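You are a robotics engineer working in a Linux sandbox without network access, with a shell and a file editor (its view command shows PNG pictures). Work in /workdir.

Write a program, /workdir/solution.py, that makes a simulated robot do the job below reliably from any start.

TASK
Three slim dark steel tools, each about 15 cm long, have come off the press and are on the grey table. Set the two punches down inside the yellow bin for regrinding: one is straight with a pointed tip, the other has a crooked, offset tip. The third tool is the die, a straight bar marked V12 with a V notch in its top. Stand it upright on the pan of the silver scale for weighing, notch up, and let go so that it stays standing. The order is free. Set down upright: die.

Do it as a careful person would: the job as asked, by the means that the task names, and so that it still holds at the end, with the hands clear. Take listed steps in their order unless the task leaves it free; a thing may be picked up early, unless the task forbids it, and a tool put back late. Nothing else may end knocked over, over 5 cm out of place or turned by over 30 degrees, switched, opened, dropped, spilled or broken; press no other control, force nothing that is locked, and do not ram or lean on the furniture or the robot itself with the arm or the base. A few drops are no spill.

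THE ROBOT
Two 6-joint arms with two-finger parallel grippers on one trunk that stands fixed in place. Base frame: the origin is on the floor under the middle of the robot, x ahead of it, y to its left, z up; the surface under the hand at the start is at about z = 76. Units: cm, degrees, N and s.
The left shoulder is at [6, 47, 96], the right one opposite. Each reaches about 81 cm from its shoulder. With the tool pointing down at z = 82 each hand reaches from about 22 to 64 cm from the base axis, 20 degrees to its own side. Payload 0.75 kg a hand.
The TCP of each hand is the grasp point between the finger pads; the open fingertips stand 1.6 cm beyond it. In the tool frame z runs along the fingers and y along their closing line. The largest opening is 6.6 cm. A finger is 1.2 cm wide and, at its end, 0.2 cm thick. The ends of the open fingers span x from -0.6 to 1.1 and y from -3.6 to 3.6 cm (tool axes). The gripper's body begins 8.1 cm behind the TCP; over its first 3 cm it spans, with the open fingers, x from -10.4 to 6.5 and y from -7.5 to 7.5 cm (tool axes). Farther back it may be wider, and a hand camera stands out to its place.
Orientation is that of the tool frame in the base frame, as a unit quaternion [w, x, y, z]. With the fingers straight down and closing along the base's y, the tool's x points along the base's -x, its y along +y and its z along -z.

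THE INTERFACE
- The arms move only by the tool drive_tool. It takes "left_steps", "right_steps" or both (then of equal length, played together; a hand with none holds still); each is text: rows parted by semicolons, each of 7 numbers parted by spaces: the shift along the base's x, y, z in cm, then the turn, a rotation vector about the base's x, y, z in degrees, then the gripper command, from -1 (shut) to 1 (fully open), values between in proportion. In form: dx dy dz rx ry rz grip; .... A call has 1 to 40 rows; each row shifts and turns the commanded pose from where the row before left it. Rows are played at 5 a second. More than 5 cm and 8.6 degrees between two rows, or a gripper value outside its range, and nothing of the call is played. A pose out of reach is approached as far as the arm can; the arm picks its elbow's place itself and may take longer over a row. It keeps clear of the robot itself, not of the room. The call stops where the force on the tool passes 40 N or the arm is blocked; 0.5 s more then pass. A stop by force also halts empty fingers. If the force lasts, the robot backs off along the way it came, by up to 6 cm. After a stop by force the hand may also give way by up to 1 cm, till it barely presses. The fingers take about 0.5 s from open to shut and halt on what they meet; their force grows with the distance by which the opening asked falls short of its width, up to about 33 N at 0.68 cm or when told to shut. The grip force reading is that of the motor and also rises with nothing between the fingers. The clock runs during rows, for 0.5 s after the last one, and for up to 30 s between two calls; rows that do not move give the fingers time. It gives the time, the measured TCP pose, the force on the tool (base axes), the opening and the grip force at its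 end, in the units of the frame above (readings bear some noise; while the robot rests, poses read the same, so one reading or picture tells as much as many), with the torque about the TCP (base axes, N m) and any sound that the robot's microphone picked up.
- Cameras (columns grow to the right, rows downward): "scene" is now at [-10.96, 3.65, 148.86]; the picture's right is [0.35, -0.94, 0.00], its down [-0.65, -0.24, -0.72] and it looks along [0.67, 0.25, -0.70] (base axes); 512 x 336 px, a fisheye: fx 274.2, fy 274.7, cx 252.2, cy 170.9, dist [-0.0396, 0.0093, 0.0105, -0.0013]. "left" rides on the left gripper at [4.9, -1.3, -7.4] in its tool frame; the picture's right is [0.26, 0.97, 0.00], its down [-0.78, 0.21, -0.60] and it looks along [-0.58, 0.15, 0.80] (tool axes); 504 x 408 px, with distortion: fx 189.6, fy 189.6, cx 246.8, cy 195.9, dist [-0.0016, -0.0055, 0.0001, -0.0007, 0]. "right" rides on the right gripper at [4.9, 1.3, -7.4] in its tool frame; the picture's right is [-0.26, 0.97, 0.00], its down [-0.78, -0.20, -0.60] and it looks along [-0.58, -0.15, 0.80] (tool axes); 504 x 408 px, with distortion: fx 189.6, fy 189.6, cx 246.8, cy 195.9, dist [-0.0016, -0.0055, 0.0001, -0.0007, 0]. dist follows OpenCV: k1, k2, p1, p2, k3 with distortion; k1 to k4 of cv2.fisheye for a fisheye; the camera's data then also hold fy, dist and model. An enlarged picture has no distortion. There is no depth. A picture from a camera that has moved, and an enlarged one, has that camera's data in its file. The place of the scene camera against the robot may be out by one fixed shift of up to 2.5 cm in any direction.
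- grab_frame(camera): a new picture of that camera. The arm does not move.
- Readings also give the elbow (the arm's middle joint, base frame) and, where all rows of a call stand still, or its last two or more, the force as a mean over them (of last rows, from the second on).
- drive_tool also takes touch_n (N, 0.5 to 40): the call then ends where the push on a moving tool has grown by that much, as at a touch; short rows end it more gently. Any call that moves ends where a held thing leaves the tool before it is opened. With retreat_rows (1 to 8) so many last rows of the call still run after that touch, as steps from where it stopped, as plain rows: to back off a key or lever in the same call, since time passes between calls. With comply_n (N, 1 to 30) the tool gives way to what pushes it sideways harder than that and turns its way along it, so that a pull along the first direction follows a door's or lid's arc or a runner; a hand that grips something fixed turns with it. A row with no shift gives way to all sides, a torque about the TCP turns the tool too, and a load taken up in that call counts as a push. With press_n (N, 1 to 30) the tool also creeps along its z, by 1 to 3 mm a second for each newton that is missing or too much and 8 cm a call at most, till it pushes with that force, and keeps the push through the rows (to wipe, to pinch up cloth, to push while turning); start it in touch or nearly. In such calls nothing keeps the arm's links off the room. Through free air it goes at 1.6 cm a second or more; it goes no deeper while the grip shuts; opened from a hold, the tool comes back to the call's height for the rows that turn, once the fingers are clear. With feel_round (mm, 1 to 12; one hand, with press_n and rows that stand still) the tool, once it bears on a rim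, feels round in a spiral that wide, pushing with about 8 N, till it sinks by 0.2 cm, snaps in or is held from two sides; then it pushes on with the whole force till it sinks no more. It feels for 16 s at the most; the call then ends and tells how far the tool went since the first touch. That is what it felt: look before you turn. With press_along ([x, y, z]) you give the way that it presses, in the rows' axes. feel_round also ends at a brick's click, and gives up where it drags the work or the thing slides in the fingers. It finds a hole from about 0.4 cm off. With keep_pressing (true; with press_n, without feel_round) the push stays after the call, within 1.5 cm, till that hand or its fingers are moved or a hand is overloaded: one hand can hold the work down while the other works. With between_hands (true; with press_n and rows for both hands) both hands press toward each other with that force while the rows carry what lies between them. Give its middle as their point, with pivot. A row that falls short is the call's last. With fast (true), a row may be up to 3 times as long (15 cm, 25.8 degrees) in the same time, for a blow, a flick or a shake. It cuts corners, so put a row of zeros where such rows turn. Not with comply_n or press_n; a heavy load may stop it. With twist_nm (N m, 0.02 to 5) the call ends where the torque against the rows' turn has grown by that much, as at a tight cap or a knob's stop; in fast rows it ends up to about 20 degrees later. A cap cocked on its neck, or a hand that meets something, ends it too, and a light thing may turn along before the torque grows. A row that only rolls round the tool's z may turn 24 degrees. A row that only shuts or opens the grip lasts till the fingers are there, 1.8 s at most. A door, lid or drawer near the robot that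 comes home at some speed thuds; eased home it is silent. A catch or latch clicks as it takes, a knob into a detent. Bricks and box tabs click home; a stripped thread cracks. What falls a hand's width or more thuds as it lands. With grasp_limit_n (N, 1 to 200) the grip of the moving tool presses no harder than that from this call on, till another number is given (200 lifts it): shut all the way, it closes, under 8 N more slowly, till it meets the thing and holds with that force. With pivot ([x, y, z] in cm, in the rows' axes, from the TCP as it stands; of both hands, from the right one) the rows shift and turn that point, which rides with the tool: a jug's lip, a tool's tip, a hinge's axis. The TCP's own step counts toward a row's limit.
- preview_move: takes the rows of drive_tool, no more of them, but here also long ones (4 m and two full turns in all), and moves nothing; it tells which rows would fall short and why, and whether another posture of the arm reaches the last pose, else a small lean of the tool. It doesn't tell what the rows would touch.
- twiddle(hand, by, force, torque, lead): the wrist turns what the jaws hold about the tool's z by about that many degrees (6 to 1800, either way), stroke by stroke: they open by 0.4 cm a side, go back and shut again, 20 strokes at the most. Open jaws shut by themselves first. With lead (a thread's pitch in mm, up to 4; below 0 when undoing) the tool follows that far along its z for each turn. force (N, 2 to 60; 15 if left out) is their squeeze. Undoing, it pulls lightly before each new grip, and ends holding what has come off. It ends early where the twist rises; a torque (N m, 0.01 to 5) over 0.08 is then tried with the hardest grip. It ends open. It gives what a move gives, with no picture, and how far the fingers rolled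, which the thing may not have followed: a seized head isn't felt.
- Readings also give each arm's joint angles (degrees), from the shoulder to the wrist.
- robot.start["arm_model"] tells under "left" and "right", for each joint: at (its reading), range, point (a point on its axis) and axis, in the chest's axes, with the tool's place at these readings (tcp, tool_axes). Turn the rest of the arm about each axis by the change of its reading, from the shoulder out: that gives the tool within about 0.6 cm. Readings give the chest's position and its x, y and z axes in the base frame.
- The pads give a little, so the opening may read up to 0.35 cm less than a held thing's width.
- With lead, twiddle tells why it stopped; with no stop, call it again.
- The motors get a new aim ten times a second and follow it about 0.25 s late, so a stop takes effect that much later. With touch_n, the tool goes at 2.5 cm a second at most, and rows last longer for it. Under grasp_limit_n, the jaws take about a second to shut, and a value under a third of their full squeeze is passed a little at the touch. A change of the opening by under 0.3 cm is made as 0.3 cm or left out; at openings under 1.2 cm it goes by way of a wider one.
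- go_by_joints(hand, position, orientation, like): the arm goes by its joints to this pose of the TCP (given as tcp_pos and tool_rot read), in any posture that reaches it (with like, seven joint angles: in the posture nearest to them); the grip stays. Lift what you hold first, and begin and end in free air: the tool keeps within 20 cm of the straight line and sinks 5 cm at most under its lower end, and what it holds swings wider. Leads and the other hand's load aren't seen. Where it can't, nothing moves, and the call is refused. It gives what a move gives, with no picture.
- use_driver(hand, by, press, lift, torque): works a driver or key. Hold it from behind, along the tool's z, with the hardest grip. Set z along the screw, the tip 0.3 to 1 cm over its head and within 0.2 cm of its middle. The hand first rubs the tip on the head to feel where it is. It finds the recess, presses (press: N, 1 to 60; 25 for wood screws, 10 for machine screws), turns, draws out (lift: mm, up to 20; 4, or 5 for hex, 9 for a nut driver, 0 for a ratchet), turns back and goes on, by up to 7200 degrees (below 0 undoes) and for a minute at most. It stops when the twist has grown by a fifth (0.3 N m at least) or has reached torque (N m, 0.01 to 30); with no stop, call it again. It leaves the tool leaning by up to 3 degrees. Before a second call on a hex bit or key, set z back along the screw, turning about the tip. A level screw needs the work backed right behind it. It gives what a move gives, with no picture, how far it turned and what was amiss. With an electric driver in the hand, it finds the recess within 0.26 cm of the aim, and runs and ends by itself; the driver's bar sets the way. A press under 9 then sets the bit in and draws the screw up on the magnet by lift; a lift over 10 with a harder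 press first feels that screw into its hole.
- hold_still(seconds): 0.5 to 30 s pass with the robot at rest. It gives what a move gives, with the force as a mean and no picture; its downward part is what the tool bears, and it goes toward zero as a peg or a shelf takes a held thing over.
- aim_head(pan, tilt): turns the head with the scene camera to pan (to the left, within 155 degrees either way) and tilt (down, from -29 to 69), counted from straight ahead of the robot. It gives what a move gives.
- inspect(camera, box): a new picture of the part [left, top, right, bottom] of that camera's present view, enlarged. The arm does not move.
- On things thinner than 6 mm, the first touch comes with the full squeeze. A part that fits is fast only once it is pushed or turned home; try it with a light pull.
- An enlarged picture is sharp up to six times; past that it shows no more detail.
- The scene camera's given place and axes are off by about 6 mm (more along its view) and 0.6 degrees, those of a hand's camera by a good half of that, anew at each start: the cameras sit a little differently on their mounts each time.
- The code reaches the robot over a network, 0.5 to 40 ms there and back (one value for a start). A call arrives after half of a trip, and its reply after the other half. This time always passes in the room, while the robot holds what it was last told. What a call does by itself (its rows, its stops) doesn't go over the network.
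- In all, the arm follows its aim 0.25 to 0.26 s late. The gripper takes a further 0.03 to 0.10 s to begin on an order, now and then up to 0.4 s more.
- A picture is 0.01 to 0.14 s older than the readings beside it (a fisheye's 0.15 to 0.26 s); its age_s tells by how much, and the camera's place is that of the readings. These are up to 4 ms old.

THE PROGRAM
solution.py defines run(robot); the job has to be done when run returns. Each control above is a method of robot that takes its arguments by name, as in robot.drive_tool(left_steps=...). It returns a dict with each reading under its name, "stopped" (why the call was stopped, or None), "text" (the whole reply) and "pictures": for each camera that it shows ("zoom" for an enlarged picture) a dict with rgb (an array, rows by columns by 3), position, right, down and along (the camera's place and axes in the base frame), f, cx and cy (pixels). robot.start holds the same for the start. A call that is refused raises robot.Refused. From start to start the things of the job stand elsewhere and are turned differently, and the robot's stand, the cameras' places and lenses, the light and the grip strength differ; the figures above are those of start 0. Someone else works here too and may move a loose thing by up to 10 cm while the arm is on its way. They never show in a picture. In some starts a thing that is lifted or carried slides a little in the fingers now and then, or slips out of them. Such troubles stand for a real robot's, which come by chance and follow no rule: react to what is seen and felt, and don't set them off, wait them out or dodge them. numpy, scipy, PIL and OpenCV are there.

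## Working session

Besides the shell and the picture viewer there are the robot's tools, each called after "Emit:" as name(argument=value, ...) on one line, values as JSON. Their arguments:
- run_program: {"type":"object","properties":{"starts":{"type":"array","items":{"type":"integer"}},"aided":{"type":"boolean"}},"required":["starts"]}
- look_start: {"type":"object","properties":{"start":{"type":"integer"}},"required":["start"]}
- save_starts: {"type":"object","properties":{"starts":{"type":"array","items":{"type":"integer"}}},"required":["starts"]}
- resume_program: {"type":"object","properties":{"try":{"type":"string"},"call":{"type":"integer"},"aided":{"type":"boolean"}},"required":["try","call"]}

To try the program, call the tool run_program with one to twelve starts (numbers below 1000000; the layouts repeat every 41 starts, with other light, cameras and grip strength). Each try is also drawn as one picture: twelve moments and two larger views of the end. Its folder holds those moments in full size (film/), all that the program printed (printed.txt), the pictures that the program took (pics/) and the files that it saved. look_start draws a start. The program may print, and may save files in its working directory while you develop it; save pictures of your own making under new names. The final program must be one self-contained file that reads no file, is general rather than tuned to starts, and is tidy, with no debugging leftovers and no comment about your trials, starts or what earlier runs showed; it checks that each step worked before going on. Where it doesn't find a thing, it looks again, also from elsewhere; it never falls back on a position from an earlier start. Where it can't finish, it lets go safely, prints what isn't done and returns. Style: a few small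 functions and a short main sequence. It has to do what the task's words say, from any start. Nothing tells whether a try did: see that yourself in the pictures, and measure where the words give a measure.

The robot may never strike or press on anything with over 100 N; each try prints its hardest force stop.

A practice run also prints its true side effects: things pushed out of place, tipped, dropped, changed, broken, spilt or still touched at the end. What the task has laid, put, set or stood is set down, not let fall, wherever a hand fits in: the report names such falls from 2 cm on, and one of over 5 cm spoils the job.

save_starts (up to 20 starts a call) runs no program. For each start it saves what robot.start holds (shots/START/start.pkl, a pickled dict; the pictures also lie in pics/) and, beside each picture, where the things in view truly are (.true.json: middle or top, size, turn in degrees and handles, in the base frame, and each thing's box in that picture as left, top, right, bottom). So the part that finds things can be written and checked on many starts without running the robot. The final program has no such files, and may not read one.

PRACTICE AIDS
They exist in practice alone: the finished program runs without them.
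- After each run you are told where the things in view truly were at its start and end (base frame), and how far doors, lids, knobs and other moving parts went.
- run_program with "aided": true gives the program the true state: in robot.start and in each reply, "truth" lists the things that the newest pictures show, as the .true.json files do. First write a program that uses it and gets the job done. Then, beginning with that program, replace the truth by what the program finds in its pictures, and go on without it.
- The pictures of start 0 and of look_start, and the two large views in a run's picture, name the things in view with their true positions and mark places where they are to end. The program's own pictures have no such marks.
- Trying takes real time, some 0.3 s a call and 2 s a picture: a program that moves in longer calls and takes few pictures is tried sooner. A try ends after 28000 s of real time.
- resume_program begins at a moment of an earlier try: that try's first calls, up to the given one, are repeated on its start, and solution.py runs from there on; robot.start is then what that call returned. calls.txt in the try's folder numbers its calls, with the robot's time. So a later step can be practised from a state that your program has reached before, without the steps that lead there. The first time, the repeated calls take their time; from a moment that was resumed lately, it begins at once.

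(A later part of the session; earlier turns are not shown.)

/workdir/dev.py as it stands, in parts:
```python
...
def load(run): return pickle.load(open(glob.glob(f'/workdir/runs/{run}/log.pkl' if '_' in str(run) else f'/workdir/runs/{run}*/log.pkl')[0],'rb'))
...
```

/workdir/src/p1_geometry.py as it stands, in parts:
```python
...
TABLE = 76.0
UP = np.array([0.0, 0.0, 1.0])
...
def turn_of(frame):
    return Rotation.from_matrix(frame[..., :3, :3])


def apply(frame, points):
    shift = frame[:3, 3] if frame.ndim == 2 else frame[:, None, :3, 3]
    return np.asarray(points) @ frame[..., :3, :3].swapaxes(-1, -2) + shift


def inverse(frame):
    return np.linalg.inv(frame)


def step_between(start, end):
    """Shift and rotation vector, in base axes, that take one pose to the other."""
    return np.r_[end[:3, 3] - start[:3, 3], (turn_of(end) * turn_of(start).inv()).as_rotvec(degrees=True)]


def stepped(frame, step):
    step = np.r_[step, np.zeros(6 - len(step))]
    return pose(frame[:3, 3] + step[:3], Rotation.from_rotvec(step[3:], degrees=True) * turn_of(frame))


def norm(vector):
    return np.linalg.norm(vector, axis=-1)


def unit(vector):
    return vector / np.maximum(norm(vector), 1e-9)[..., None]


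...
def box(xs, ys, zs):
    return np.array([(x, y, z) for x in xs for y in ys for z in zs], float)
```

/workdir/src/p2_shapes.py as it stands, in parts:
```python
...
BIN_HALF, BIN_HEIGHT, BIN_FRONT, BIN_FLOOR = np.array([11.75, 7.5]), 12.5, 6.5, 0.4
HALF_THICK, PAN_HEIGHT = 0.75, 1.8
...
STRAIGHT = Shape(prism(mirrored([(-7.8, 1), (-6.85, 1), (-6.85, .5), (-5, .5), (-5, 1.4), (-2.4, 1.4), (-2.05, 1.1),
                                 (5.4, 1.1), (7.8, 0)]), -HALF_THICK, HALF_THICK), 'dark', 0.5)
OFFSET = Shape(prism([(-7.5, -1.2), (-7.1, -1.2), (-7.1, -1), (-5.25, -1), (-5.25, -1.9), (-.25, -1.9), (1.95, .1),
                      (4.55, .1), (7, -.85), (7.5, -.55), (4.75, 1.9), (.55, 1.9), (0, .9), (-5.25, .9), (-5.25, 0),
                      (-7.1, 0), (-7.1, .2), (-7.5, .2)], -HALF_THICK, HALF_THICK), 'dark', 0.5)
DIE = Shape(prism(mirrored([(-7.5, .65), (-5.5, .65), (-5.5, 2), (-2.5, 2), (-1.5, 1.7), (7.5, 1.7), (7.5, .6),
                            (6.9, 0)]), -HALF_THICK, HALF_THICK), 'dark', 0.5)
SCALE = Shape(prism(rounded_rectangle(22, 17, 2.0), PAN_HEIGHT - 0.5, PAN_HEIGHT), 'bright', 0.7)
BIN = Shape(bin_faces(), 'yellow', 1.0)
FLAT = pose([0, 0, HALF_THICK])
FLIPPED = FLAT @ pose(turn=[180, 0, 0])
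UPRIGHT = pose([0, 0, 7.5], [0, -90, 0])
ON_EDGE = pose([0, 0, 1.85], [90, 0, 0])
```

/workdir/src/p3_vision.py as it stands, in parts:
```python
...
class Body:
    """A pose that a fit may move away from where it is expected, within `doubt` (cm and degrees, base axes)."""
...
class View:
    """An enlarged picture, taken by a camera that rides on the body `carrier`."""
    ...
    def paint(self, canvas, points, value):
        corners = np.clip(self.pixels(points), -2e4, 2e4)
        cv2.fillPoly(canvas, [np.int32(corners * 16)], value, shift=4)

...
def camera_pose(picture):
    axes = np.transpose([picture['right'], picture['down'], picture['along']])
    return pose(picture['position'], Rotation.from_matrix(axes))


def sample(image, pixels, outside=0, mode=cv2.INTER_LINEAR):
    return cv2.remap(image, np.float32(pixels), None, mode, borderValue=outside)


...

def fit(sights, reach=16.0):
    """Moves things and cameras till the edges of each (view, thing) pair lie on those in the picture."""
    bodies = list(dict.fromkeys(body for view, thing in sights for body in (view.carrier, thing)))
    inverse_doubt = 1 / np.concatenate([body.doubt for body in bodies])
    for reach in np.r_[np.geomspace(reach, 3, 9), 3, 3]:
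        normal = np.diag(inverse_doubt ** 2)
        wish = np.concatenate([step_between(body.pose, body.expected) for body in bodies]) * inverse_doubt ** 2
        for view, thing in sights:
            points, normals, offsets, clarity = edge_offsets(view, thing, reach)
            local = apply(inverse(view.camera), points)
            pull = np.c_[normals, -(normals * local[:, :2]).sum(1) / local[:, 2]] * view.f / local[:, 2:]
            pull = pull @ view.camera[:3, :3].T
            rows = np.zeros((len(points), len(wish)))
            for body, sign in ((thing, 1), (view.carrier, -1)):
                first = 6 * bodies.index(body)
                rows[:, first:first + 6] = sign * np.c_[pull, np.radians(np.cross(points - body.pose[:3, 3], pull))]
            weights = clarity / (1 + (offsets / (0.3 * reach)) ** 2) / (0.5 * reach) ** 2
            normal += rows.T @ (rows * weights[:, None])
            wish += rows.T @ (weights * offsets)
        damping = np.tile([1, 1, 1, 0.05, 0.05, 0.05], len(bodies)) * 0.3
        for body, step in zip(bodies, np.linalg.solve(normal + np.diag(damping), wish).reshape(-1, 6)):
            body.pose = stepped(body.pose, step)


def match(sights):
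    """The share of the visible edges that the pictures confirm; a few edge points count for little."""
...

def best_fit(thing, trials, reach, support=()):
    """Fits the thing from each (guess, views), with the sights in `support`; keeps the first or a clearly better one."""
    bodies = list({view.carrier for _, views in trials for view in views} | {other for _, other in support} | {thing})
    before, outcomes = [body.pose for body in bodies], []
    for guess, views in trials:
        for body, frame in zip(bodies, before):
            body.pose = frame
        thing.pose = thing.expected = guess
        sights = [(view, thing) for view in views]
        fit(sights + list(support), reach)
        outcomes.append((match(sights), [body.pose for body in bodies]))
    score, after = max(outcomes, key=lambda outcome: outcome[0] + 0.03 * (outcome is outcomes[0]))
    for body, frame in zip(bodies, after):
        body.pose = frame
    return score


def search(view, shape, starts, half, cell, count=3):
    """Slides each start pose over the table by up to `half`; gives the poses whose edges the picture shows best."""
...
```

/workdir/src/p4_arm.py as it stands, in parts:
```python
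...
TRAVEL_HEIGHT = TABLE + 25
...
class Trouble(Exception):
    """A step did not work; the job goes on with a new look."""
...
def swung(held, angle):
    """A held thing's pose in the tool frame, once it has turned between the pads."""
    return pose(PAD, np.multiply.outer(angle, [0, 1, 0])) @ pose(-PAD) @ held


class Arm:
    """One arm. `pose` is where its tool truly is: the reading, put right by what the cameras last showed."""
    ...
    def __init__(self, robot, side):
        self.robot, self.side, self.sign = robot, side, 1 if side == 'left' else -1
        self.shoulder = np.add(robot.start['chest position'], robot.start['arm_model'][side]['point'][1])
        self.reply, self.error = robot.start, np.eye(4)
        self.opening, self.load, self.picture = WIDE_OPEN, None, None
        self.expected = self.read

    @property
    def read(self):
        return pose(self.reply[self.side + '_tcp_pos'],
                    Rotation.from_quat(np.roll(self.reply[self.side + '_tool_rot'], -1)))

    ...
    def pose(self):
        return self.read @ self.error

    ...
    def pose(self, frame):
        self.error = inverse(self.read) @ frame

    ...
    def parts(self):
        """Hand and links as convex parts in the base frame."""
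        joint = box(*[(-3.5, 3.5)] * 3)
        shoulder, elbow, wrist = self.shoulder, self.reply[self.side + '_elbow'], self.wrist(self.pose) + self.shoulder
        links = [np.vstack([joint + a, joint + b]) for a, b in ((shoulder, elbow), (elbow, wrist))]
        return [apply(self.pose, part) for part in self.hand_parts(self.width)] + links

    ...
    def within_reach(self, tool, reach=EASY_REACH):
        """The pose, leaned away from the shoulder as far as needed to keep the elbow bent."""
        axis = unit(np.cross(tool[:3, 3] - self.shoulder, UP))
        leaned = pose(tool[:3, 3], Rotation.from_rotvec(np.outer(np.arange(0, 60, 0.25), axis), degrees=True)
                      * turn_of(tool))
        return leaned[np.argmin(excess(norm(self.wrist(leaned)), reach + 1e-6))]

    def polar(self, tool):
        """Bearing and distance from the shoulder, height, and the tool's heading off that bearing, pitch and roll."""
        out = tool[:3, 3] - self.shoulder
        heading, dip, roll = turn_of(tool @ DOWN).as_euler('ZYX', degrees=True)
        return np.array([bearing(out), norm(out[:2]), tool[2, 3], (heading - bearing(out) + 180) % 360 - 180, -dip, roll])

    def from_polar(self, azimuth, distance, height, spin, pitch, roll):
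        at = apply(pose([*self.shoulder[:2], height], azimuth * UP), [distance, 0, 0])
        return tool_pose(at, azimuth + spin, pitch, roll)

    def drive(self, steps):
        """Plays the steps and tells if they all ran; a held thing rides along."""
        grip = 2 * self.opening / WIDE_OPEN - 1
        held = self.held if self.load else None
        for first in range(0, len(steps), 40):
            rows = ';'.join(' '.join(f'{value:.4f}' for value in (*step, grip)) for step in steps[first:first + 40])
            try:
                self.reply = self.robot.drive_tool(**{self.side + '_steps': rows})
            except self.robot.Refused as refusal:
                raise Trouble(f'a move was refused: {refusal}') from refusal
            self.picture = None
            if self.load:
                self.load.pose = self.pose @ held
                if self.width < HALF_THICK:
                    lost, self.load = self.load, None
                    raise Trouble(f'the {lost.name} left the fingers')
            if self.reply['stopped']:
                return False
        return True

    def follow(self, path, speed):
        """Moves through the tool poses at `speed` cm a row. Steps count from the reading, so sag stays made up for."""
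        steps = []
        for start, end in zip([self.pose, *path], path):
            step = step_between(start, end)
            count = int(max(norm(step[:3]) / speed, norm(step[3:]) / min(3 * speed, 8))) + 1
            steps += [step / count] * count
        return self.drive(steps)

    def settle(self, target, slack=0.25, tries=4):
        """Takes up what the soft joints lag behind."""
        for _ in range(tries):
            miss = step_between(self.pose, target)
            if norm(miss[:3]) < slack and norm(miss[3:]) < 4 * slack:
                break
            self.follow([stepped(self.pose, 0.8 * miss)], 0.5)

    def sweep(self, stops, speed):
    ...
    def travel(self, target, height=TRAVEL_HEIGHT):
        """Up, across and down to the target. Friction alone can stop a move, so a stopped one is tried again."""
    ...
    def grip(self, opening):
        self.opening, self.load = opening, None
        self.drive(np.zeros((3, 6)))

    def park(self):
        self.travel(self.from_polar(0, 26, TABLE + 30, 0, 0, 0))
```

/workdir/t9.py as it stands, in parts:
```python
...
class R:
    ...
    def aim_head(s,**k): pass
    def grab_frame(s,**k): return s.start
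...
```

```bash
cd /workdir && awk 'NR>=63' runs/009_start4/dbg.txt | grep -v orient | cut -c1-200 | sed -n '15,62p'
```

```text
[112 136.3] >> bin_punch  offset punch
[113 148.9]     l 29 d [ -2.2  40.5   6.5  -4.    0.7 -64.8] at [ 32.3  46.8 108. ] q [102.   2.  99.  -2.] F [14. -1.  6.] w 3.63 0.0  
[113 148.9] >> pick  right offset punch  
[114 150.2]     r 3 d [0. 0. 0. 0. 0. 0.] at [ 32.1 -47.4 107.6] q [106.  -1.  93.  -5.] F [ 1.  0. -0.] w 5.39 0.0  
[115 157.6]     r 34 d [  0.5  29.2 -18.1  23.2  23.  -89.6] at [ 32.5 -17.8  89.9] q [124.  49.  41.  82.] F [4. 1. 7.] w 5.39 0.1  
[118 157.6] look_at True 0.70 [0.7] offset punch at [ 31.2 -14.1  76.7] az -89 lean 90.0 low 76.00 | TRUE [31.5, -14.0, 76.7] yaw -171.0 tilt 90 low 76.0 [ 0.2 -0.1  1.   0.3  2.1 -3.5] 1.5s
[119 161.4]     r 9 d [-0.5 -0.2 -8.2 -1.   0.  -0.7] at [ 32.1 -18.   81.5] q [128.  66.  32.  61.] F [ 2. -1.  5.] w 5.39 0.0  
[120 162.1]     r 1 d [-0.   0.  -0.2 -0.1 -0.2 -0.2] at [ 32.1 -18.   81.4] q [128.  67.  32.  61.] F [5. 1. 6.] w 5.39 0.1  
[123 162.1] look_at True 0.70 [0.7] offset punch at [ 31.1 -13.9  76.7] az -89 lean 90.0 low 76.00 | TRUE [31.5, -14.0, 76.7] yaw -171.0 tilt 90 low 76.0 [ 0.2 -0.1  1.  -0.7  2.2 -4. ] 1.5s
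[124 165.9]     r 9 d [-0.1  0.3 -4.1  0.8 -0.3  0.9] at [ 31.6 -17.9  77.4] q [129.  81.  30.  43.] F [-5. -9. 17.] w 5.48 3.4  
[125 166.8]     r 2 d [ 0.3  0.2 -0.5  0.   0.3 -0.2] at [ 31.7 -17.9  77.4] q [129.  82.  30.  43.] F [-16. -19.  28.] w 5.5 4.2  
[126 167.7]     r 2 d [ 0.3  0.2 -0.5 -0.2  0.3 -0. ] at [ 31.6 -17.9  77.3] q [129.  81.  31.  44.] F [ 2. -0.  4.] w 5.46 2.4 STOP stopped in row 2 (right hand): the force on the tool passed its lim
[127 168.8]     r 2 d [ 0.3  0.2 -0.4 -0.2 -0.2 -0.1] at [ 31.9 -17.8  77.4] q [129.  83.  30.  42.] F [ -4. -10.  12.] w 5.46 2.4  
[128 169.7]     r 2 d [ 0.1  0.1 -0.5 -0.5  0.6 -0.2] at [ 31.9 -17.8  77.4] q [128.  82.  30.  43.] F [-16. -20.  23.] w 5.48 2.8  
[129 170.4]     r 3 d [0. 0. 0. 0. 0. 0.] at [ 31.3 -17.7  77.3] q [129.  82.  31.  44.] F [-7. -5.  4.] w 5.04 0.1 STOP stopped in row 1 (right hand): the force on the tool passed its limit at 50 N (
[129 170.4] !! TROUBLE the fingers missed the offset punch
[129 170.4] !! TROUBLE the fingers missed the offset punch
[129 170.4] >> bin_punch  offset punch
[130 175.5]     l 1 d [-0.3  0.4 -2.1  2.9 -2.6 -0.3] at [ 32.   47.2 105.8] q [107.  -0.  93.  -1.] F [13.  1.  8.] w 3.63 0.1  
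[130 175.5] >> pick  right offset punch  
[131 176.6]     r 3 d [0. 0. 0. 0. 0. 0.] at [ 31.5 -17.7  77.4] q [129.  82.  31.  44.] F [-2. -1.  0.] w 5.46 0.1  
[132 177.9]     r 4 d [ 0.5  0.1 11.4 -0.4 -0.4 -0.2] at [ 31.7 -17.9  87.8] q [126.  51.  39.  79.] F [-3.  0. -9.] w 5.46 0.0  
[135 177.9] look_at True 0.73 [0.73] offset punch at [ 31.1 -14.   76.7] az -90 lean 90.0 low 76.00 | TRUE [31.5, -14.0, 76.7] yaw -173.0 tilt 90 low 76.0 [ 0.1 -0.   0.9  0.4  2.2 -3.8] 1.5s
[136 181.4]     r 7 d [ 0.3 -0.  -6.  -0.3 -0.8 -1.3] at [ 32.8 -17.5  83.4] q [128.  66.  32.  63.] F [4. 1. 6.] w 5.46 0.0  
[137 182.8]     r 4 d [-0.6 -0.3 -1.7 -1.2  1.5 -0.1] at [ 32.2 -17.7  81.6] q [128.  68.  30.  61.] F [ 1. -0.  5.] w 5.46 0.0  
[138 183.6]     r 1 d [-0.1 -0.1 -0.2 -0.2  0.4  0.1] at [ 32.1 -17.8  81.4] q [128.  68.  30.  61.] F [-1.  1.  4.] w 5.46 0.1  
[141 183.6] look_at True 0.69 [0.69] offset punch at [ 31.1 -13.9  76.7] az -90 lean 90.0 low 76.00 | TRUE [31.5, -14.0, 76.7] yaw -173.0 tilt 90 low 76.0 [ 0.1 -0.2  0.9 -0.4  2.2 -4.1] 1.4s
[142 187.4]     r 9 d [-0.1  0.1 -4.   0.8  0.3  0.6] at [ 31.8 -17.9  77.4] q [128.  80.  30.  46.] F [-0. -1.  6.] w 5.46 0.0  
[143 188.1]     r 1 d [ 0.1  0.2 -0.4  0.2 -0.2  0. ] at [ 31.9 -17.8  77.4] q [128.  81.  30.  45.] F [ -8. -12.  22.] w 5.54 2.8  
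[144 189.2]     r 1 d [ 0.   0.1 -0.4 -0.1 -0.  -0.1] at [ 31.9 -17.8  77.3] q [128.  81.  30.  44.] F [-2. -1.  1.] w 5.48 0.8 STOP stopped in row 1 (right hand): the force on the tool passed its lim
[145 189.9]     r 1 d [ 0.1  0.1 -0.4 -0.5 -0.1 -0.4] at [ 32.  -17.8  77.4] q [128.  82.  30.  43.] F [-4. -8.  9.] w 5.46 0.6  
[146 190.7]     r 1 d [-0.1  0.1 -0.4 -0.5  0.1  0.1] at [ 32.1 -17.8  77.4] q [128.  82.  30.  43.] F [ -7. -17.  22.] w 5.52 2.3  
[147 191.5]     r 3 d [0. 0. 0. 0. 0. 0.] at [ 31.3 -17.6  77.4] q [129.  82.  30.  45.] F [-11.  -9.  18.] w 4.88 0.1 STOP stopped in row 1 (right hand): the force on the tool passed its limit at 45 
[147 191.5] !! TROUBLE the fingers missed the offset punch
[147 191.5] !! TROUBLE the fingers missed the offset punch
[147 191.5] >> bin_punch  offset punch
[148 196.6]     l 1 d [ 0.  -0.   0.2  0.4 -1.2  0.1] at [ 32.   47.2 105.6] q [108.  -1.  92.  -1.] F [11.  1.  6.] w 3.63 0.1  
[148 196.6] >> pick  right offset punch  
[149 197.7]     r 3 d [0. 0. 0. 0. 0. 0.] at [ 31.3 -17.6  77.4] q [129.  82.  30.  45.] F [ 3. -2.  2.] w 5.46 0.0  
[150 206.3]     r 40 d [  0.6   0.3  17.3   0.5 -44.6 181.7] at [ 32.3 -17.2  95.3] q [118.  37.  48. -82.] F [3. 1. 6.] w 5.5 0.1  
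[151 207.3]     r 2 d [ 0.   0.  -5.5  0.   0.   0. ] at [ 32.4 -17.   89.8] q [122.  45.  40. -93.] F [3. 1. 6.] w 5.5 0.1  
[154 207.3] look_at True 0.63 [0.63] offset punch at [ 31.3 -13.7  76.7] az -91 lean 90.0 low 76.00 | TRUE [31.4, -14.0, 76.7] yaw -174.0 tilt 90 low 76.0 [ 0.1 -0.   0.1  1.8  1.7 -3.9] 1.4s
[155 210.6]     r 7 d [-0.3 -0.2 -6.9 -0.4  1.3 -2.3] at [ 32.  -17.3  82.9] q [ 127.   60.   31. -108.] F [4. 2. 6.] w 5.5 0.1  
[156 211.3]     r 1 d [ 0.1  0.  -0.3 -0.2 -0.3  0.4] at [ 31.9 -17.3  82.4] q [ 127.   61.   31. -110.] F [-1. -2.  6.] w 5.5 0.1  
[157 212.0]     r 1 d [ 0.2  0.1  0.1  0.  -0.1 -0.1] at [ 31.8 -17.4  82.2] q [ 127.   61.   31. -110.] F [-9. -5.  4.] w 5.5 0.0  
[158 212.7]     r 1 d [ 0.2  0.1  0.2  0.2 -0.2 -0.1] at [ 32.1 -17.3  82.3] q [ 126.   60.   31. -109.] F [-12.  -7.   3.] w 5.5 0.0  
[161 212.7] look_at True 0.74 [0.74] offset punch at [ 31.1 -13.6  76.7] az -90 lean 90.0 low 76.00 | TRUE [31.4, -14.0, 76.7] yaw -174.0 tilt 90 low 76.0 [ 0.2 -0.2  0.3  0.8  1.9 -3.2] 1.4s
[162 216.4]     r 9 d [-0.2  0.3 -4.1  1.4 -0.7  0.9] at [ 32.2 -16.7  78.6] q [ 127.   76.   28. -127.] F [ 2. -1.  5.] w 5.5 0.1  
```

```bash
cd /workdir && awk 'NR>=63' runs/009_start4/dbg.txt | grep -v orient | cut -c1-200 | sed -n '1,14p;66,90p'; python3 -c "
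import cv2,numpy as np
ims=[cv2.imread('runs/009_start4/'+n) for n in ['o106_look_at_load.jpg','o112_look_in_bin.jpg','o185_look_at_load.jpg','o192_look_in_bin.jpg']]
M=np.vstack([np.hstack([i[:,:1024] for i in ims[:2]]),np.hstack([i[:,:1024] for i in ims[2:]])])
cv2.imwrite('/tmp/a.jpg',cv2.resize(M,None,fx=.75,fy=.75,interpolation=cv2.INTER_AREA),[1,90])
"
```

```text
[ 87 113.7]     l 40 d [  1.6 -16.   19.2   8.3   7.7  99. ] at [ 37.7  18.5 102. ] q [83. -9. 83. 57.] F [-13.  15. -12.] w 2.33 31.6  
[ 88 117.6]     l 17 d [ -2.7 -10.2   0.   -3.6   6.1  56.4] at [ 35.2   8.2 101.9] q [ 52.  -0. 102. 120.] F [-16.  23. -14.] w 2.33 32.2  
[ 92 117.6] look_at_load  0.71 [0.66, 0.66] straight punch at [36.2 10.4 99.6] az -110 lean 76.3 low 97.05 | TRUE [36.3, 10.5, 99.9] yaw -123.0 tilt 104 low 97.3 [ 0.1 -0.3 -0.1  2.2 -2.2  1.9] 1.6s
[ 93 122.7]     l 11 d [ -2.3  -1.  -17.1  -4.   -1.4   7.5] at [33.   7.2 85.5] q [ 82.   1.  66. 129.] F [ 3. -4.  3.] w 2.31 31.6  
[ 94 123.7]     l 2 d [-0.1 -0.  -0.9  0.2  0.4 -0. ] at [32.8  7.2 84.6] q [ 83.   1.  65. 129.] F [ 4. -5.  3.] w 2.31 32.4  
[ 98 123.7] look_at_load  0.83 [0.79, 0.68] straight punch at [33.4  9.2 82.3] az -106 lean 72.2 low 79.21 | TRUE [33.7, 9.4, 82.4] yaw -105.0 tilt 108 low 79.3 [-0.2 -0.3 -0.   2.4 -3.2 -0. ] 1.5s
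[ 99 128.2]     l 10 d [  1.   -0.3  -3.1   0.3   1.9 -10.4] at [33.3  7.1 81.1] q [ 81.   3.  64. 118.] F [-13.  18.   1.] w 2.33 32.0  
[100 129.1]     l 2 d [ 0.5 -0.2  0.3 -0.4 -0.2 -0.2] at [33.7  7.  81.1] q [ 80.   3.  64. 117.] F [-13.  16.   0.] w 2.31 31.5  
[101 129.8]     l 1 d [ 0.1 -0.1  0.3 -0.3 -0.2  0.2] at [33.9  6.9 81.3] q [ 80.   3.  64. 117.] F [-12.  14.  -2.] w 2.31 32.2  
[102 130.5]     l 1 d [-0.  -0.   0.2 -0.1 -0.2  0.2] at [34.   6.8 81.4] q [ 79.   3.  65. 117.] F [-12.  15.  -3.] w 2.31 32.1  
[106 130.5] look_at_load  0.71 [0.49, 0.67] straight punch at [34.9  8.7 79.4] az -116 lean 76.0 low 76.75 | TRUE [35.2, 9.0, 79.4] yaw -125.0 tilt 104 low 76.7 [-0.2 -0.3  0.1  2.  -3.5 -0.4] 1.5s
[107 133.4]     l 3 d [0. 0. 0. 0. 0. 0.] at [34.   6.8 81.5] q [ 79.   3.  65. 117.] F [-4.  5. -1.] w 3.63 0.1  
[108 136.3]     l 12 d [-0.2  0.1 19.5 -0.9 -0.6  0.1] at [34.1  6.6 99.5] q [ 58.   2.  94. 118.] F [ -2.   3. -10.] w 3.63 0.1  
[112 136.3] look_in_bin True 0.86 [0.82, 0.8] straight punch at [36.   8.1 77.1] az -100 lean 89.2 low 76.26 | TRUE [36.5, 8.0, 77.1] yaw 143.0 tilt 90 low 76.4 [ 0.2 -0.1  0.   2.9 -2.2  0.8] 1.9s
[166 221.7]     r 8 d [0.  0.  5.5 0.  0.  0. ] at [ 31.2 -17.7  81.3] q [ 127.   59.   32. -109.] F [  1.   1. -15.] w 1.76 31.6  
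[166 221.7] >> lay_in_bin  right
[167 228.5]     r 28 d [  2.3  22.5  19.4  -8.1  -2.9 -15.6] at [ 34.    5.  101.1] q [ 56.   3.  67. -20.] F [-14. -26. -13.] w 1.76 31.9  
[172 228.5] look_at_load  0.79 [0.76, 0.53] offset punch at [33.7  8.7 99.3] az -104 lean 81.2 low 97.35 | TRUE [33.8, 8.3, 99.5] yaw 89.0 tilt 81 low 97.6 [-0.2 -0.  -0.   2.2  2.9 -2.5] 1.4s
[173 233.1]     r 10 d [ -1.    0.2 -15.3 -14.8   3.   16. ] at [33.   5.1 86. ] q [ 54.   4.  70. -35.] F [-15. -27.  -6.] w 1.76 32.5  
[174 234.0]     r 2 d [-0.   0.2 -0.6 -0.  -0.4  0.2] at [33.1  5.5 85.6] q [ 54.   3.  68. -35.] F [4. 8. 3.] w 1.76 31.8  
[179 234.0] look_at_load  0.67 [0.58, 0.48] offset punch at [31.9  8.2 83. ] az -89 lean 66.8 low 79.33 | TRUE [32.0, 8.1, 83.3] yaw 95.0 tilt 67 low 79.6 [-0.1 -0.2  0.1  1.5  1.5 -3.4] 1.9s
[180 238.9]     r 10 d [ 1.5 -0.1 -3.4  1.7  1.5 -4.6] at [34.3  5.4 82.2] q [ 55.   5.  63. -33.] F [5. 8. 1.] w 1.76 32.4  
[185 238.9] look_at_load  0.49 [0.43, 0.29] offset punch at [33.9  7.8 79.7] az -99 lean 69.3 low 76.27 | TRUE [33.4, 8.1, 79.8] yaw 87.0 tilt 69 low 76.4 [-0.4 -0.5 -0.2  2.2  1.  -3.1] 1.4s
[186 241.7]     r 3 d [0. 0. 0. 0. 0. 0.] at [34.3  5.5 82. ] q [ 55.   5.  63. -33.] F [5. 9. 3.] w 3.56 0.2  
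[187 244.7]     r 12 d [ 0.5  0.2 19.2 12.4 -6.3 -0.6] at [35.1  5.9 99.2] q [ 51.   6.  70. -33.] F [ 3.  4. -5.] w 3.56 0.1  
[192 244.7] look_in_bin False 0.39 [0.39, 0.0] offset punch at [28.9 12.1 76.9] az 89 lean 88.7 low 75.81 | TRUE [32.5, 7.2, 77.1] yaw -51.0 tilt 90 low 76.4 [ 0.1 -0.7  0.   0.8  1.9 -3. ] 2.7s
[192 244.7] !! TROUBLE the offset punch is not seen in the bin
[192 244.7] >> back_away 
[193 248.7]     l 3 d [0. 0. 0. 0. 0. 0.] at [ 31.9  47.2 105.7] q [108.  -1.  92.  -1.] F [4. 1. 2.] w 6.6 0.0  
[194 249.4]     l 1 d [ 0.1  0.   0.3 -0.3 -0.2  0.3] at [ 31.8  47.1 105.7] q [108.  -1.  92.  -1.] F [ -7.  -1. -10.] w 6.6 0.0  
[195 251.1]     r 3 d [0. 0. 0. 0. 0. 0.] at [35.1  6.  99.5] q [ 50.   6.  70. -33.] F [ 5.  9. -1.] w 6.56 0.0  
[196 256.9]     r 26 d [ -3.2 -52.2   6.4 -11.   18.5 -87.7] at [ 32.4 -46.2 108.4] q [105.  -2.  93.  -1.] F [13.  0.  7.] w 6.56 0.0  
[204 256.9] cpu 83.99948826
```

View /tmp/a.jpg

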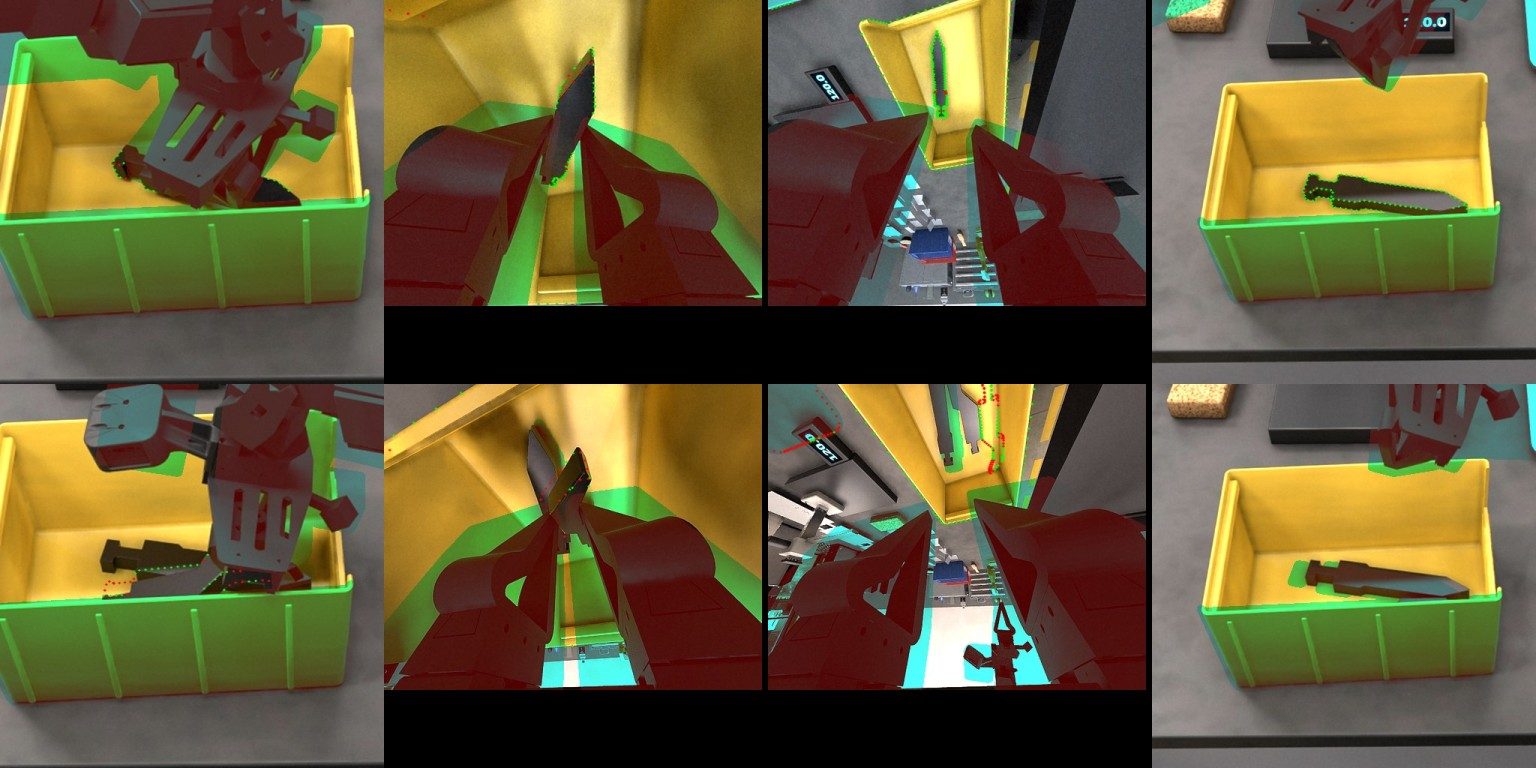

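```bash
cd /workdir && python3 - <<'EOF'
import re
def sub(path, old, new):
    s=open(path).read(); assert s.count(old)==1,(path,old[:50],s.count(old)); open(path,'w').write(s.replace(old,new))
p='src/p3_vision.py'
sub(p,'''def fit(sights, reach=16.0):
    """Moves things and cameras till the edges of each (view, thing) pair lie on those in the picture."""
    bodies = list(dict.fromkeys(body for view, thing in sights for body in (view.carrier, thing)))
''','''def bodies_in(sights):
    return list(dict.fromkeys(body for view, thing in sights for body in (view.carrier, thing)))


def fit(sights, reach, bodies=None):
    """Moves the bodies, or all things and cameras, till the edges of each (view, thing) lie on those in the picture."""
    bodies = bodies or bodies_in(sights)
''')
sub(p,'''            rows = np.zeros((len(points), len(wish)))
            for body, sign in ((thing, 1), (view.carrier, -1)):
                first = 6 * bodies.index(body)
                rows[:, first:first + 6] = sign * np.c_[pull, np.radians(np.cross(points - body.pose[:3, 3], pull))]
''','''            rows = np.hstack([np.c_[pull, np.radians(np.cross(points - body.pose[:3, 3], pull))]
                              * ((body is thing) - (body is view.carrier)) for body in bodies])
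''')
sub(p,'''def best_fit(thing, trials, reach, support=()):
    """Fits the thing from each (guess, views), with the sights in `support`; keeps the first or a clearly better one."""
    bodies = list({view.carrier for _, views in trials for view in views} | {other for _, other in support} | {thing})
    before, outcomes = [body.pose for body in bodies], []
''','''def best_fit(thing, trials, reach, cameras=()):
    """Fits the thing, and those cameras, from each (guess, views); keeps the first fit or a clearly better one."""
    bodies = [thing, *cameras]
    before, outcomes = [body.pose for body in bodies], []
''')
sub(p,'fit(sights + list(support), reach)','fit(sights, reach, bodies)')

p='src/p4_arm.py'
sub(p,'''        self.expected = self.read
''','''        self.expected = self.read
        self.mount = inverse(self.read) @ camera_pose(robot.start['pictures'][side])
''')
sub(p,'def drive(self, steps):','def drive(self, steps, **options):')
sub(p,"self.robot.drive_tool(**{self.side + '_steps': rows})","self.robot.drive_tool(**{self.side + '_steps': rows}, **options)")
sub(p,'''                    lost, self.load = self.load, None
''','''                    lost, self.load, lost.pose = self.load, None, None
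''')
sub(p,'def follow(self, path, speed):','def follow(self, path, speed, **options):')
sub(p,'''        return self.drive(steps)

    def settle(self, target, slack=0.25, tries=4):
        """Takes up what the soft joints lag behind."""
        for _ in range(tries):
            miss = step_between(self.pose, target)
            if norm(miss[:3]) < slack and norm(miss[3:]) < 4 * slack:
                break
            self.follow([stepped(self.pose, 0.8 * miss)], 0.5)
''','''        return self.drive(steps, **options)

    def settle(self, target, slack=0.3):
        """Takes up what the soft joints lag behind."""
        for _ in range(4):
            miss = step_between(self.pose, target)
            near = norm(miss[:3]) < slack and norm(miss[3:]) < 5 * slack
            if near or not self.follow([stepped(self.pose, 0.8 * miss)], 0.5):
                break

    def feel_down(self, height):
        """Lowers the tool to that height or to a touch near it; a stop higher up comes from friction."""
        for _ in range(4):
            self.follow([stepped(self.pose, (height - self.pose[2, 3]) * UP)], 0.15, touch_n=6)
            if self.pose[2, 3] < height + 1.2:
                return
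        raise Trouble(f'the {self.side} hand does not get down')
''')
sub(p,'''        self.drive(np.zeros((3, 6)))
''','''        if not any(self.drive(np.zeros((3, 6))) for _ in range(3)):
            raise Trouble(f'the {self.side} fingers were stopped')
''')
EOF
cat > src/p5_cell.py <<'EOF'


# ---------------------------------------------------------------- finding things

RESTING = (2, 2, 0.01, 0.01, 0.01, 6)
LOOSE = (1.5, 1.5, 1.5, 8, 8, 8)
SEEN = 0.55
TILES = [(x, y, TABLE) for x in (34, 58) for y in (-36, -12, 12, 36)]


class Thing(Body):
    """`stances` are the ways it can rest; `holds` are points between parallel flanks, in its own frame."""

    def __init__(self, name, shape, stances, holds=()):
        super().__init__(None, RESTING, shape)
        self.name, self.stances, self.holds = name, stances, np.array(holds, float)

    @property
    def corners(self):
        return apply(self.pose, self.shape.corners)

    @property
    def middle(self):
        return apply(self.pose, self.shape.corners.mean(0))

    @property
    def stands(self):
        return self.pose is not None and self.pose[2, 0] > 0.9


def spun(frame):
    """The pose at each heading about the vertical."""
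    return [stepped(frame, [0, 0, 0, 0, 0, yaw]) for yaw in range(0, 360, 10)]


class Cell:
    """The robot, its cameras and what they have shown."""

    def __init__(self, robot):
        self.robot = robot
        self.arms = self.left, self.right = Arm(robot, 'left'), Arm(robot, 'right')
        self.landmarks = self.bin, self.scale = Thing('bin', BIN, [np.eye(4)]), Thing('scale', SCALE, [np.eye(4)])
        self.die = Thing('die', DIE, [UPRIGHT, FLAT, ON_EDGE], [(5, 0, 0)])
        self.punches = [Thing('straight punch', STRAIGHT, [FLAT], [(3.2, 0, 0), (-3.7, 0, 0)]),
                        Thing('offset punch', OFFSET, [FLAT, FLIPPED], [(3.3, 1, 0), (-3.7, -0.5, 0)])]
        self.covered = np.zeros((0, 3))
        robot.aim_head(pan=0, tilt=46)
        self.head_as_read = camera_pose(robot.grab_frame(camera='scene')['pictures']['scene'])
        self.head = Body(self.head_as_read, (1.2, 1.2, 1.2, 0.5, 0.5, 0.5))

    @property
    def pan(self):
        """The middle of the scale's pan."""
        return self.scale.pose[:3, 3] + (1.8, 0, PAN_HEIGHT)

    def other(self, arm):
        return self.left if arm is self.right else self.right

    def others(self, thing):
        """The other things whose places are known."""
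        everything = *self.landmarks, self.die, *self.punches
        return [other for other in everything if other is not thing and other.pose is not None]

    def zoom(self, points=None, arm=None):
        """An enlarged picture that holds the points, or all the view, from that hand or else the scene camera."""
        camera = arm.side if arm else 'scene'
        lens = self.robot.start['pictures'][camera]
        size = np.array(lens['rgb'].shape[1::-1])
        frame = [0, 0, *size]
        if points is not None:
            local = apply(inverse(arm.pose @ arm.mount if arm else self.head.pose), points)
            angle = np.arctan2(norm(local[:, :2]), local[:, 2])
            pixels = unit(local[:, :2]) * lens['f'] * (np.tan(angle) if arm else angle)[:, None]
            half = np.clip(np.ptp(pixels, axis=0).max() / 2 + 10, 43, 160)
            middle = np.clip((pixels.min(0) + pixels.max(0)) / 2 + (lens['cx'], lens['cy']), half, size - half)
            frame = [*(middle - half), *(middle + half)]
        return self.robot.inspect(camera=camera, box=[int(side) for side in frame])['pictures']['zoom']

    def scene_view(self, thing, picture=None):
        self.head.expected = pose(self.head.pose[:3, 3], turn_of(self.head_as_read))
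        view = View(picture or self.zoom(thing.corners), self.head, self.head_as_read)
        return self.masked(view, thing, self.left.parts() + self.right.parts())

    def hand_view(self, thing, arm):
        if arm.picture is None:
            arm.picture, arm.expected = self.zoom(arm=arm), pose(arm.read[:3, 3], turn_of(arm.pose))
        return self.masked(View(arm.picture, arm, arm.read), thing, arm.parts()[:3] + self.other(arm).parts())

    def masked(self, view, thing, parts):
        """Marks where those parts of the robot, and things in front, hide the thing."""
        eye = view.camera[:3, 3]
        for part in parts:
            if (apply(inverse(view.camera), part)[:, 2] > 1).any():
                outline = cv2.convexHull(np.float32(view.pixels(part)), returnPoints=False).ravel()
                view.paint(view.hidden, part[outline], 1)
        for other in self.others(thing) if thing.pose is not None else []:
            near, far = apply(inverse(other.pose), [eye, thing.middle])[:, None] - other.shape.middles
            between = (near * other.shape.normals).sum(1) * (far * other.shape.normals).sum(1) < 0
            for face, hides in zip(other.shape.faces, between):
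                if hides or (thing in self.landmarks and other not in self.landmarks):
                    view.paint(view.hidden, apply(other.pose, face), 1)
        view.hidden = cv2.dilate(view.hidden, cv2.getStructuringElement(cv2.MORPH_ELLIPSE, (11, 11)))
        return view

    def track(self, landmark):
        """Measures bin or scale with the scene camera, also if it has been moved; gives the view of it."""
        known, view = landmark.pose, self.scene_view(landmark)
        if best_fit(landmark, [(known, [view])], 8) < SEEN:
            wide = self.scene_view(landmark, self.zoom(landmark.middle + box((-22, 22), (-22, 22), (0,))))
            if best_fit(landmark, [(guess, [wide]) for guess in search(wide, landmark.shape, spun(known), 12, 1.0)], 12) > SEEN:
                return wide
            landmark.pose = landmark.expected = known
        return view

    def orient(self, *arms):
        """Finds by bin and scale how the cameras truly stand; gives the sights that show this."""
        sights = [(self.track(landmark), landmark) for landmark in self.landmarks]
        for arm in arms:
            from_hand = [(self.hand_view(landmark, arm), landmark) for landmark in self.landmarks]
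            fit(from_hand[:1], 28, [arm])
            fit(from_hand, 14, [arm])
            sights += from_hand
        fit(sights, 8)
        return sights

    def search_for(self, thing, places):
        """Searches round each (view, place) for the thing in any of its stances; tells if it is there."""
        thing.doubt, trials = RESTING, []
        for view, place in places:
            starts = [start for stance in thing.stances for start in spun(pose(place) @ stance)]
            cell = 1.0 if thing in self.landmarks else 0.6
            trials += [(guess, [view]) for guess in search(view, thing.shape, starts, 13, cell)]
        if best_fit(thing, trials, 10, [view.carrier] if thing in self.landmarks else []) < SEEN:
            thing.pose = None
        return thing.pose is not None

    def find(self, *things):
        """Looks table and pan over with the scene camera; what that misses is sought with the hands' cameras."""
        places = TILES + [self.pan] * (self.scale.pose is not None) if self.scale.pose is not None else TILES
        pictures = [self.zoom(place + box((-19, 19), (-19, 19), (0, 6))) for place in places]
        for thing in things:
            thing.pose = None
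            if not self.search_for(thing, [(self.scene_view(thing, p), at) for p, at in zip(pictures, places)]):
                self.scout(thing)

    def scout(self, thing):
        for place in TILES:
            arm = self.left if place[1] > 0 else self.right
            azimuth, distance, *_ = arm.polar(pose(place))
            arm.travel(arm.within_reach(arm.from_polar(azimuth, max(distance - 12, 26), TRAVEL_HEIGHT, 0, 10, 0)))
            if thing not in self.landmarks:
                self.orient(arm)
            found = self.search_for(thing, [(self.hand_view(thing, arm), place)])
            arm.park()
            if found:
                return
        raise Trouble(f'the {thing.name} is nowhere to be seen')

    def look_at(self, thing, arm):
        """Measures a resting thing with the hand's camera, also if it has been moved; tells if it was seen."""
        support, known = self.orient(arm), thing.pose
        view = self.hand_view(thing, arm)
        guesses = [known, *search(view, thing.shape, spun(known), 11, 0.4)]
        if best_fit(thing, [(guess, [view]) for guess in guesses], 10, [arm]) < SEEN:
            thing.pose = known
            return False
        fit(support + [(view, thing)], 6)
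        return True

    def look_at_load(self, arm, *helpers):
        """Measures how the held thing sits; it may have slid or swung between the fingers."""
        thing, held = arm.load, arm.held
        for helper in helpers:
            helper.picture = self.zoom(np.r_[self.scale.corners, thing.corners], helper)
        support = self.orient(arm, *helpers)
        thing.pose, thing.doubt = arm.pose @ held, LOOSE
        views = [self.hand_view(thing, each) for each in (arm, *helpers)] + [self.scene_view(thing)]
        swings = [arm.pose @ swung(held, angle) for angle in sorted(range(-60, 61, 12), key=abs)]
        slides = [thing.pose @ pose([shift, 0, 0]) for shift in (-2.4, -1.2, 1.2, 2.4)]
        best_fit(thing, [(guess, views) for guess in swings + slides], 16, [arm])
        sights = [(view, thing) for view in views]
        fit(sights + support, 8)
        return match(sights)

    def look_in_bin(self, arm):
        """Notes which spots of the bin's floor are covered by steel; gives their area."""
        self.orient(arm)
        view = self.hand_view(self.bin, arm)
        spots = box(*(np.arange(1 - half, half - 0.9, 0.5) for half in BIN_HALF), (BIN_FLOOR + HALF_THICK,))
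        pixels = view.pixels(apply(self.bin.pose, spots))[None]
        red, green, blue = sample(view.rgb, pixels)[0].T
        shown = sample(view.hidden, pixels, 1, cv2.INTER_NEAREST)[0] == 0
        yellow = red - blue
        self.covered = spots[shown & (yellow < 0.35 * np.median(yellow[shown]))]
        return 0.25 * len(self.covered)
EOF
cat runs/009_start4/calls.txt | sed -n 1,5p | cut -c1-200; python3 - <<'EOF'
import pickle
L=pickle.load(open('/workdir/runs/009_start4/log.pkl','rb'))
print(L[126][2]['text']); print({k:v for k,v in L[0][2]['pictures']['left'].items() if k!='rgb'}); print(L[66][2]['truth'])
EOF
```

```text
1 1.4 s aim_head
2 1.4 s grab_frame
3 3.9 s drive_tool
4 7.0 s drive_tool
5 7.0 s inspect
time_s: 167.7
left_tcp_pos: [32.02, 46.81, 108.04]
left_tool_rot: [-0.055, 0.006, 0.998, -0.019]
left_ft_force: [2.1, -0.9, 2.3]
left_torque: [0.03, 0.3, 0.02]
left_grip_width: 3.63
left_grip_force: 0.1
left_joint angles: [-1.1, -14.4, 0.0, 101.8, 2.0, 99.0, -1.7]
left_elbow: [4.29, 47.0, 126.48]
right_tcp_pos: [31.65, -17.91, 77.33]
right_tool_rot: [-0.216, 0.637, 0.706, 0.22]
right_ft_force: [1.9, -0.3, 3.5]
right_torque: [-0.3, 0.16, -0.1]
right_grip_width: 5.46
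right_grip_force: 2.4
right_joint angles: [33.6, 25.5, 0.0, 128.6, 81.1, 30.6, 43.6]
right_elbow: [21.3, -36.9, 120.5]
right joints allow a turn about the tool's z of: [130.0, -220.0]
chest position: [-0.04, -0.01, 96.01]
chest axes: [[1.0, 0.0, 0.0002], [0.0, 1.0, 0.0001], [-0.0002, -0.0001, 1.0]]
head pan, tilt: [0.0, 46.1]
stops so far: 2, the hardest at 40 N
stopped in row 2 (right hand): the force on the tool passed its limit at 40 N (the readings are from after the stop); the commanded pose is now the measured one
{'position': array([ 26.3 ,  15.54, 114.5 ]), 'right': array([-0.2565,  0.9665,  0.0119]), 'down': array([0.78  , 0.1997, 0.5931]), 'along': array([ 0.5708,  0.1615, -0.805 ]), 'f': 189.6, 'cx': 246.8, 'cy': 195.9, 'fy': 189.6, 'dist': array([-0.0016, -0.0055,  0.0001, -0.0007,  0.    ]), 'model': 'radial', 'age_s': 0.044}
[{'name': 'straight punch', 'centre': [36.0, 31.0, 76.7], 'size': [1.5, 2.8, 15.6], 'yaw': -90.0, 'tilt': 90, 'foot_top_z': [76.0, 77.5]}, {'name': 'parts bin', 'centre': [34.2, 9.9, 82.2], 'size': [15.0, 23.5, 12.5], 'yaw': 3.0, 'tilt': 0, 'foot_top_z': [76.0, 88.5], 'handles': [[34.7, -1.5, 82.5]]}, {'name': 'offset punch', 'centre': [31.5, -14.0, 76.7], 'size': [1.5, 3.8, 15.0], 'yaw': -171.0, 'tilt': 90, 'foot_top_z': [76.0, 77.5]}, {'name': 'bending die', 'centre': [63.4, -16.3, 85.3], 'size': [1.5, 4.0, 15.0], 'yaw': 41.0, 'tilt': 2, 'foot_top_z': [77.8, 92.9]}, {'name': 'parts scale pan', 'top': [64.8, -15.0, 77.8], 'size': [14.6, 14.0], 'yaw': -90.0}, {'name': 'parts scale', 'centre': [63.0, -15.0, 76.9], 'size': [17.0, 22.0, 1.8], 'yaw': -90.0, 'tilt': 0, 'foot_top_z': [76.0, 77.8]}, {'name': 'parts scale tare button', 'centre': [54.4, -20.5, 77.9], 'handles': [[54.4, -20.5, 78.1]], 'moves': 'slides', 'axis': [0.0, 0.0, -1.0],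 'now': -0.0, 'shut_open': [0.0, 0.2]}, {'name': 'control switch', 'centre': [63.2, -35.0, 84.7], 'handles': [[63.2, -35.0, 85.5]], 'moves': 'turns', 'axis': [0.0, 0.0, -1.0], 'pivot': [63.2, -35.0, 83.5], 'now': 45.0, 'shut_open': [-45.0, 45.0]}, {'name': 'bend key', 'centre': [54.5, -35.0, 84.3], 'handles': [[54.5, -35.0, 84.8]], 'moves': 'slides', 'axis': [0.0, 0.0, -1.0], 'now': -0.0, 'shut_open': [0.0, 0.5]}, {'name': 'rubber stamp', 'centre': [84.0, -20.0, 79.9], 'size': [6.2, 3.0, 7.8], 'yaw': -84.0, 'tilt': 0, 'foot_top_z': [76.0, 83.8]}, {'name': 'aluminium blank', 'centre': [86.7, -1.5, 78.3], 'size': [15.0, 11.0, 0.2], 'yaw': -90.0, 'tilt': 0, 'foot_top_z': [78.2, 78.4]}, {'name': 'angle dial', 'centre': [63.2, -43.5, 84.7], 'handles': [[63.2, -43.5, 85.5]], 'moves': 'turns', 'axis': [0.0, 0.0, -1.0], 'pivot': [63.2, -43.5, 83.5], 'now': -50.0, 'shut_open': [-50.0, 50.0]}, {'name': 'gauge slider', 'centre': [70.7, 14.7, 92.0], 'handles': [[72.4, 11.3, 92.3]], 'moves': 'slides', 'axis': [0.0, 0.0, -1.0], 'now': 0.0, 'shut_open': [0.0, 9.8]}, {'name': 'job card', 'centre': [83.0, -36.0, 76.0], 'corners': [[87.2, -29.9, 76.0], [79.7, -29.4, 76.0], [78.8, -42.1, 76.0], [86.3, -42.6, 76.0]], 'top_z': 76.1, 'own_corners': [[79.7, -29.4, 76.0], [78.8, -42.1, 76.0], [86.3, -42.6, 76.0], [87.2, -29.9, 76.0]], 'lies_open': 1.0}, {'name': 'height gauge', 'centre': [65.8, 11.8, 85.8], 'size': [20.5, 20.5, 19.6], 'yaw': -90.0, 'tilt': 0, 'foot_top_z': [76.0, 95.6]}, {'name': 'other half of the number six blank', 'centre': [89.5, -1.5, 78.3], 'moves': 'turns', 'axis': [0.0, -1.0, 0.0], 'pivot': [86.7, -1.5, 78.3], 'now': -0.0, 'shut_open': [0.0, 90.0]}]
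```

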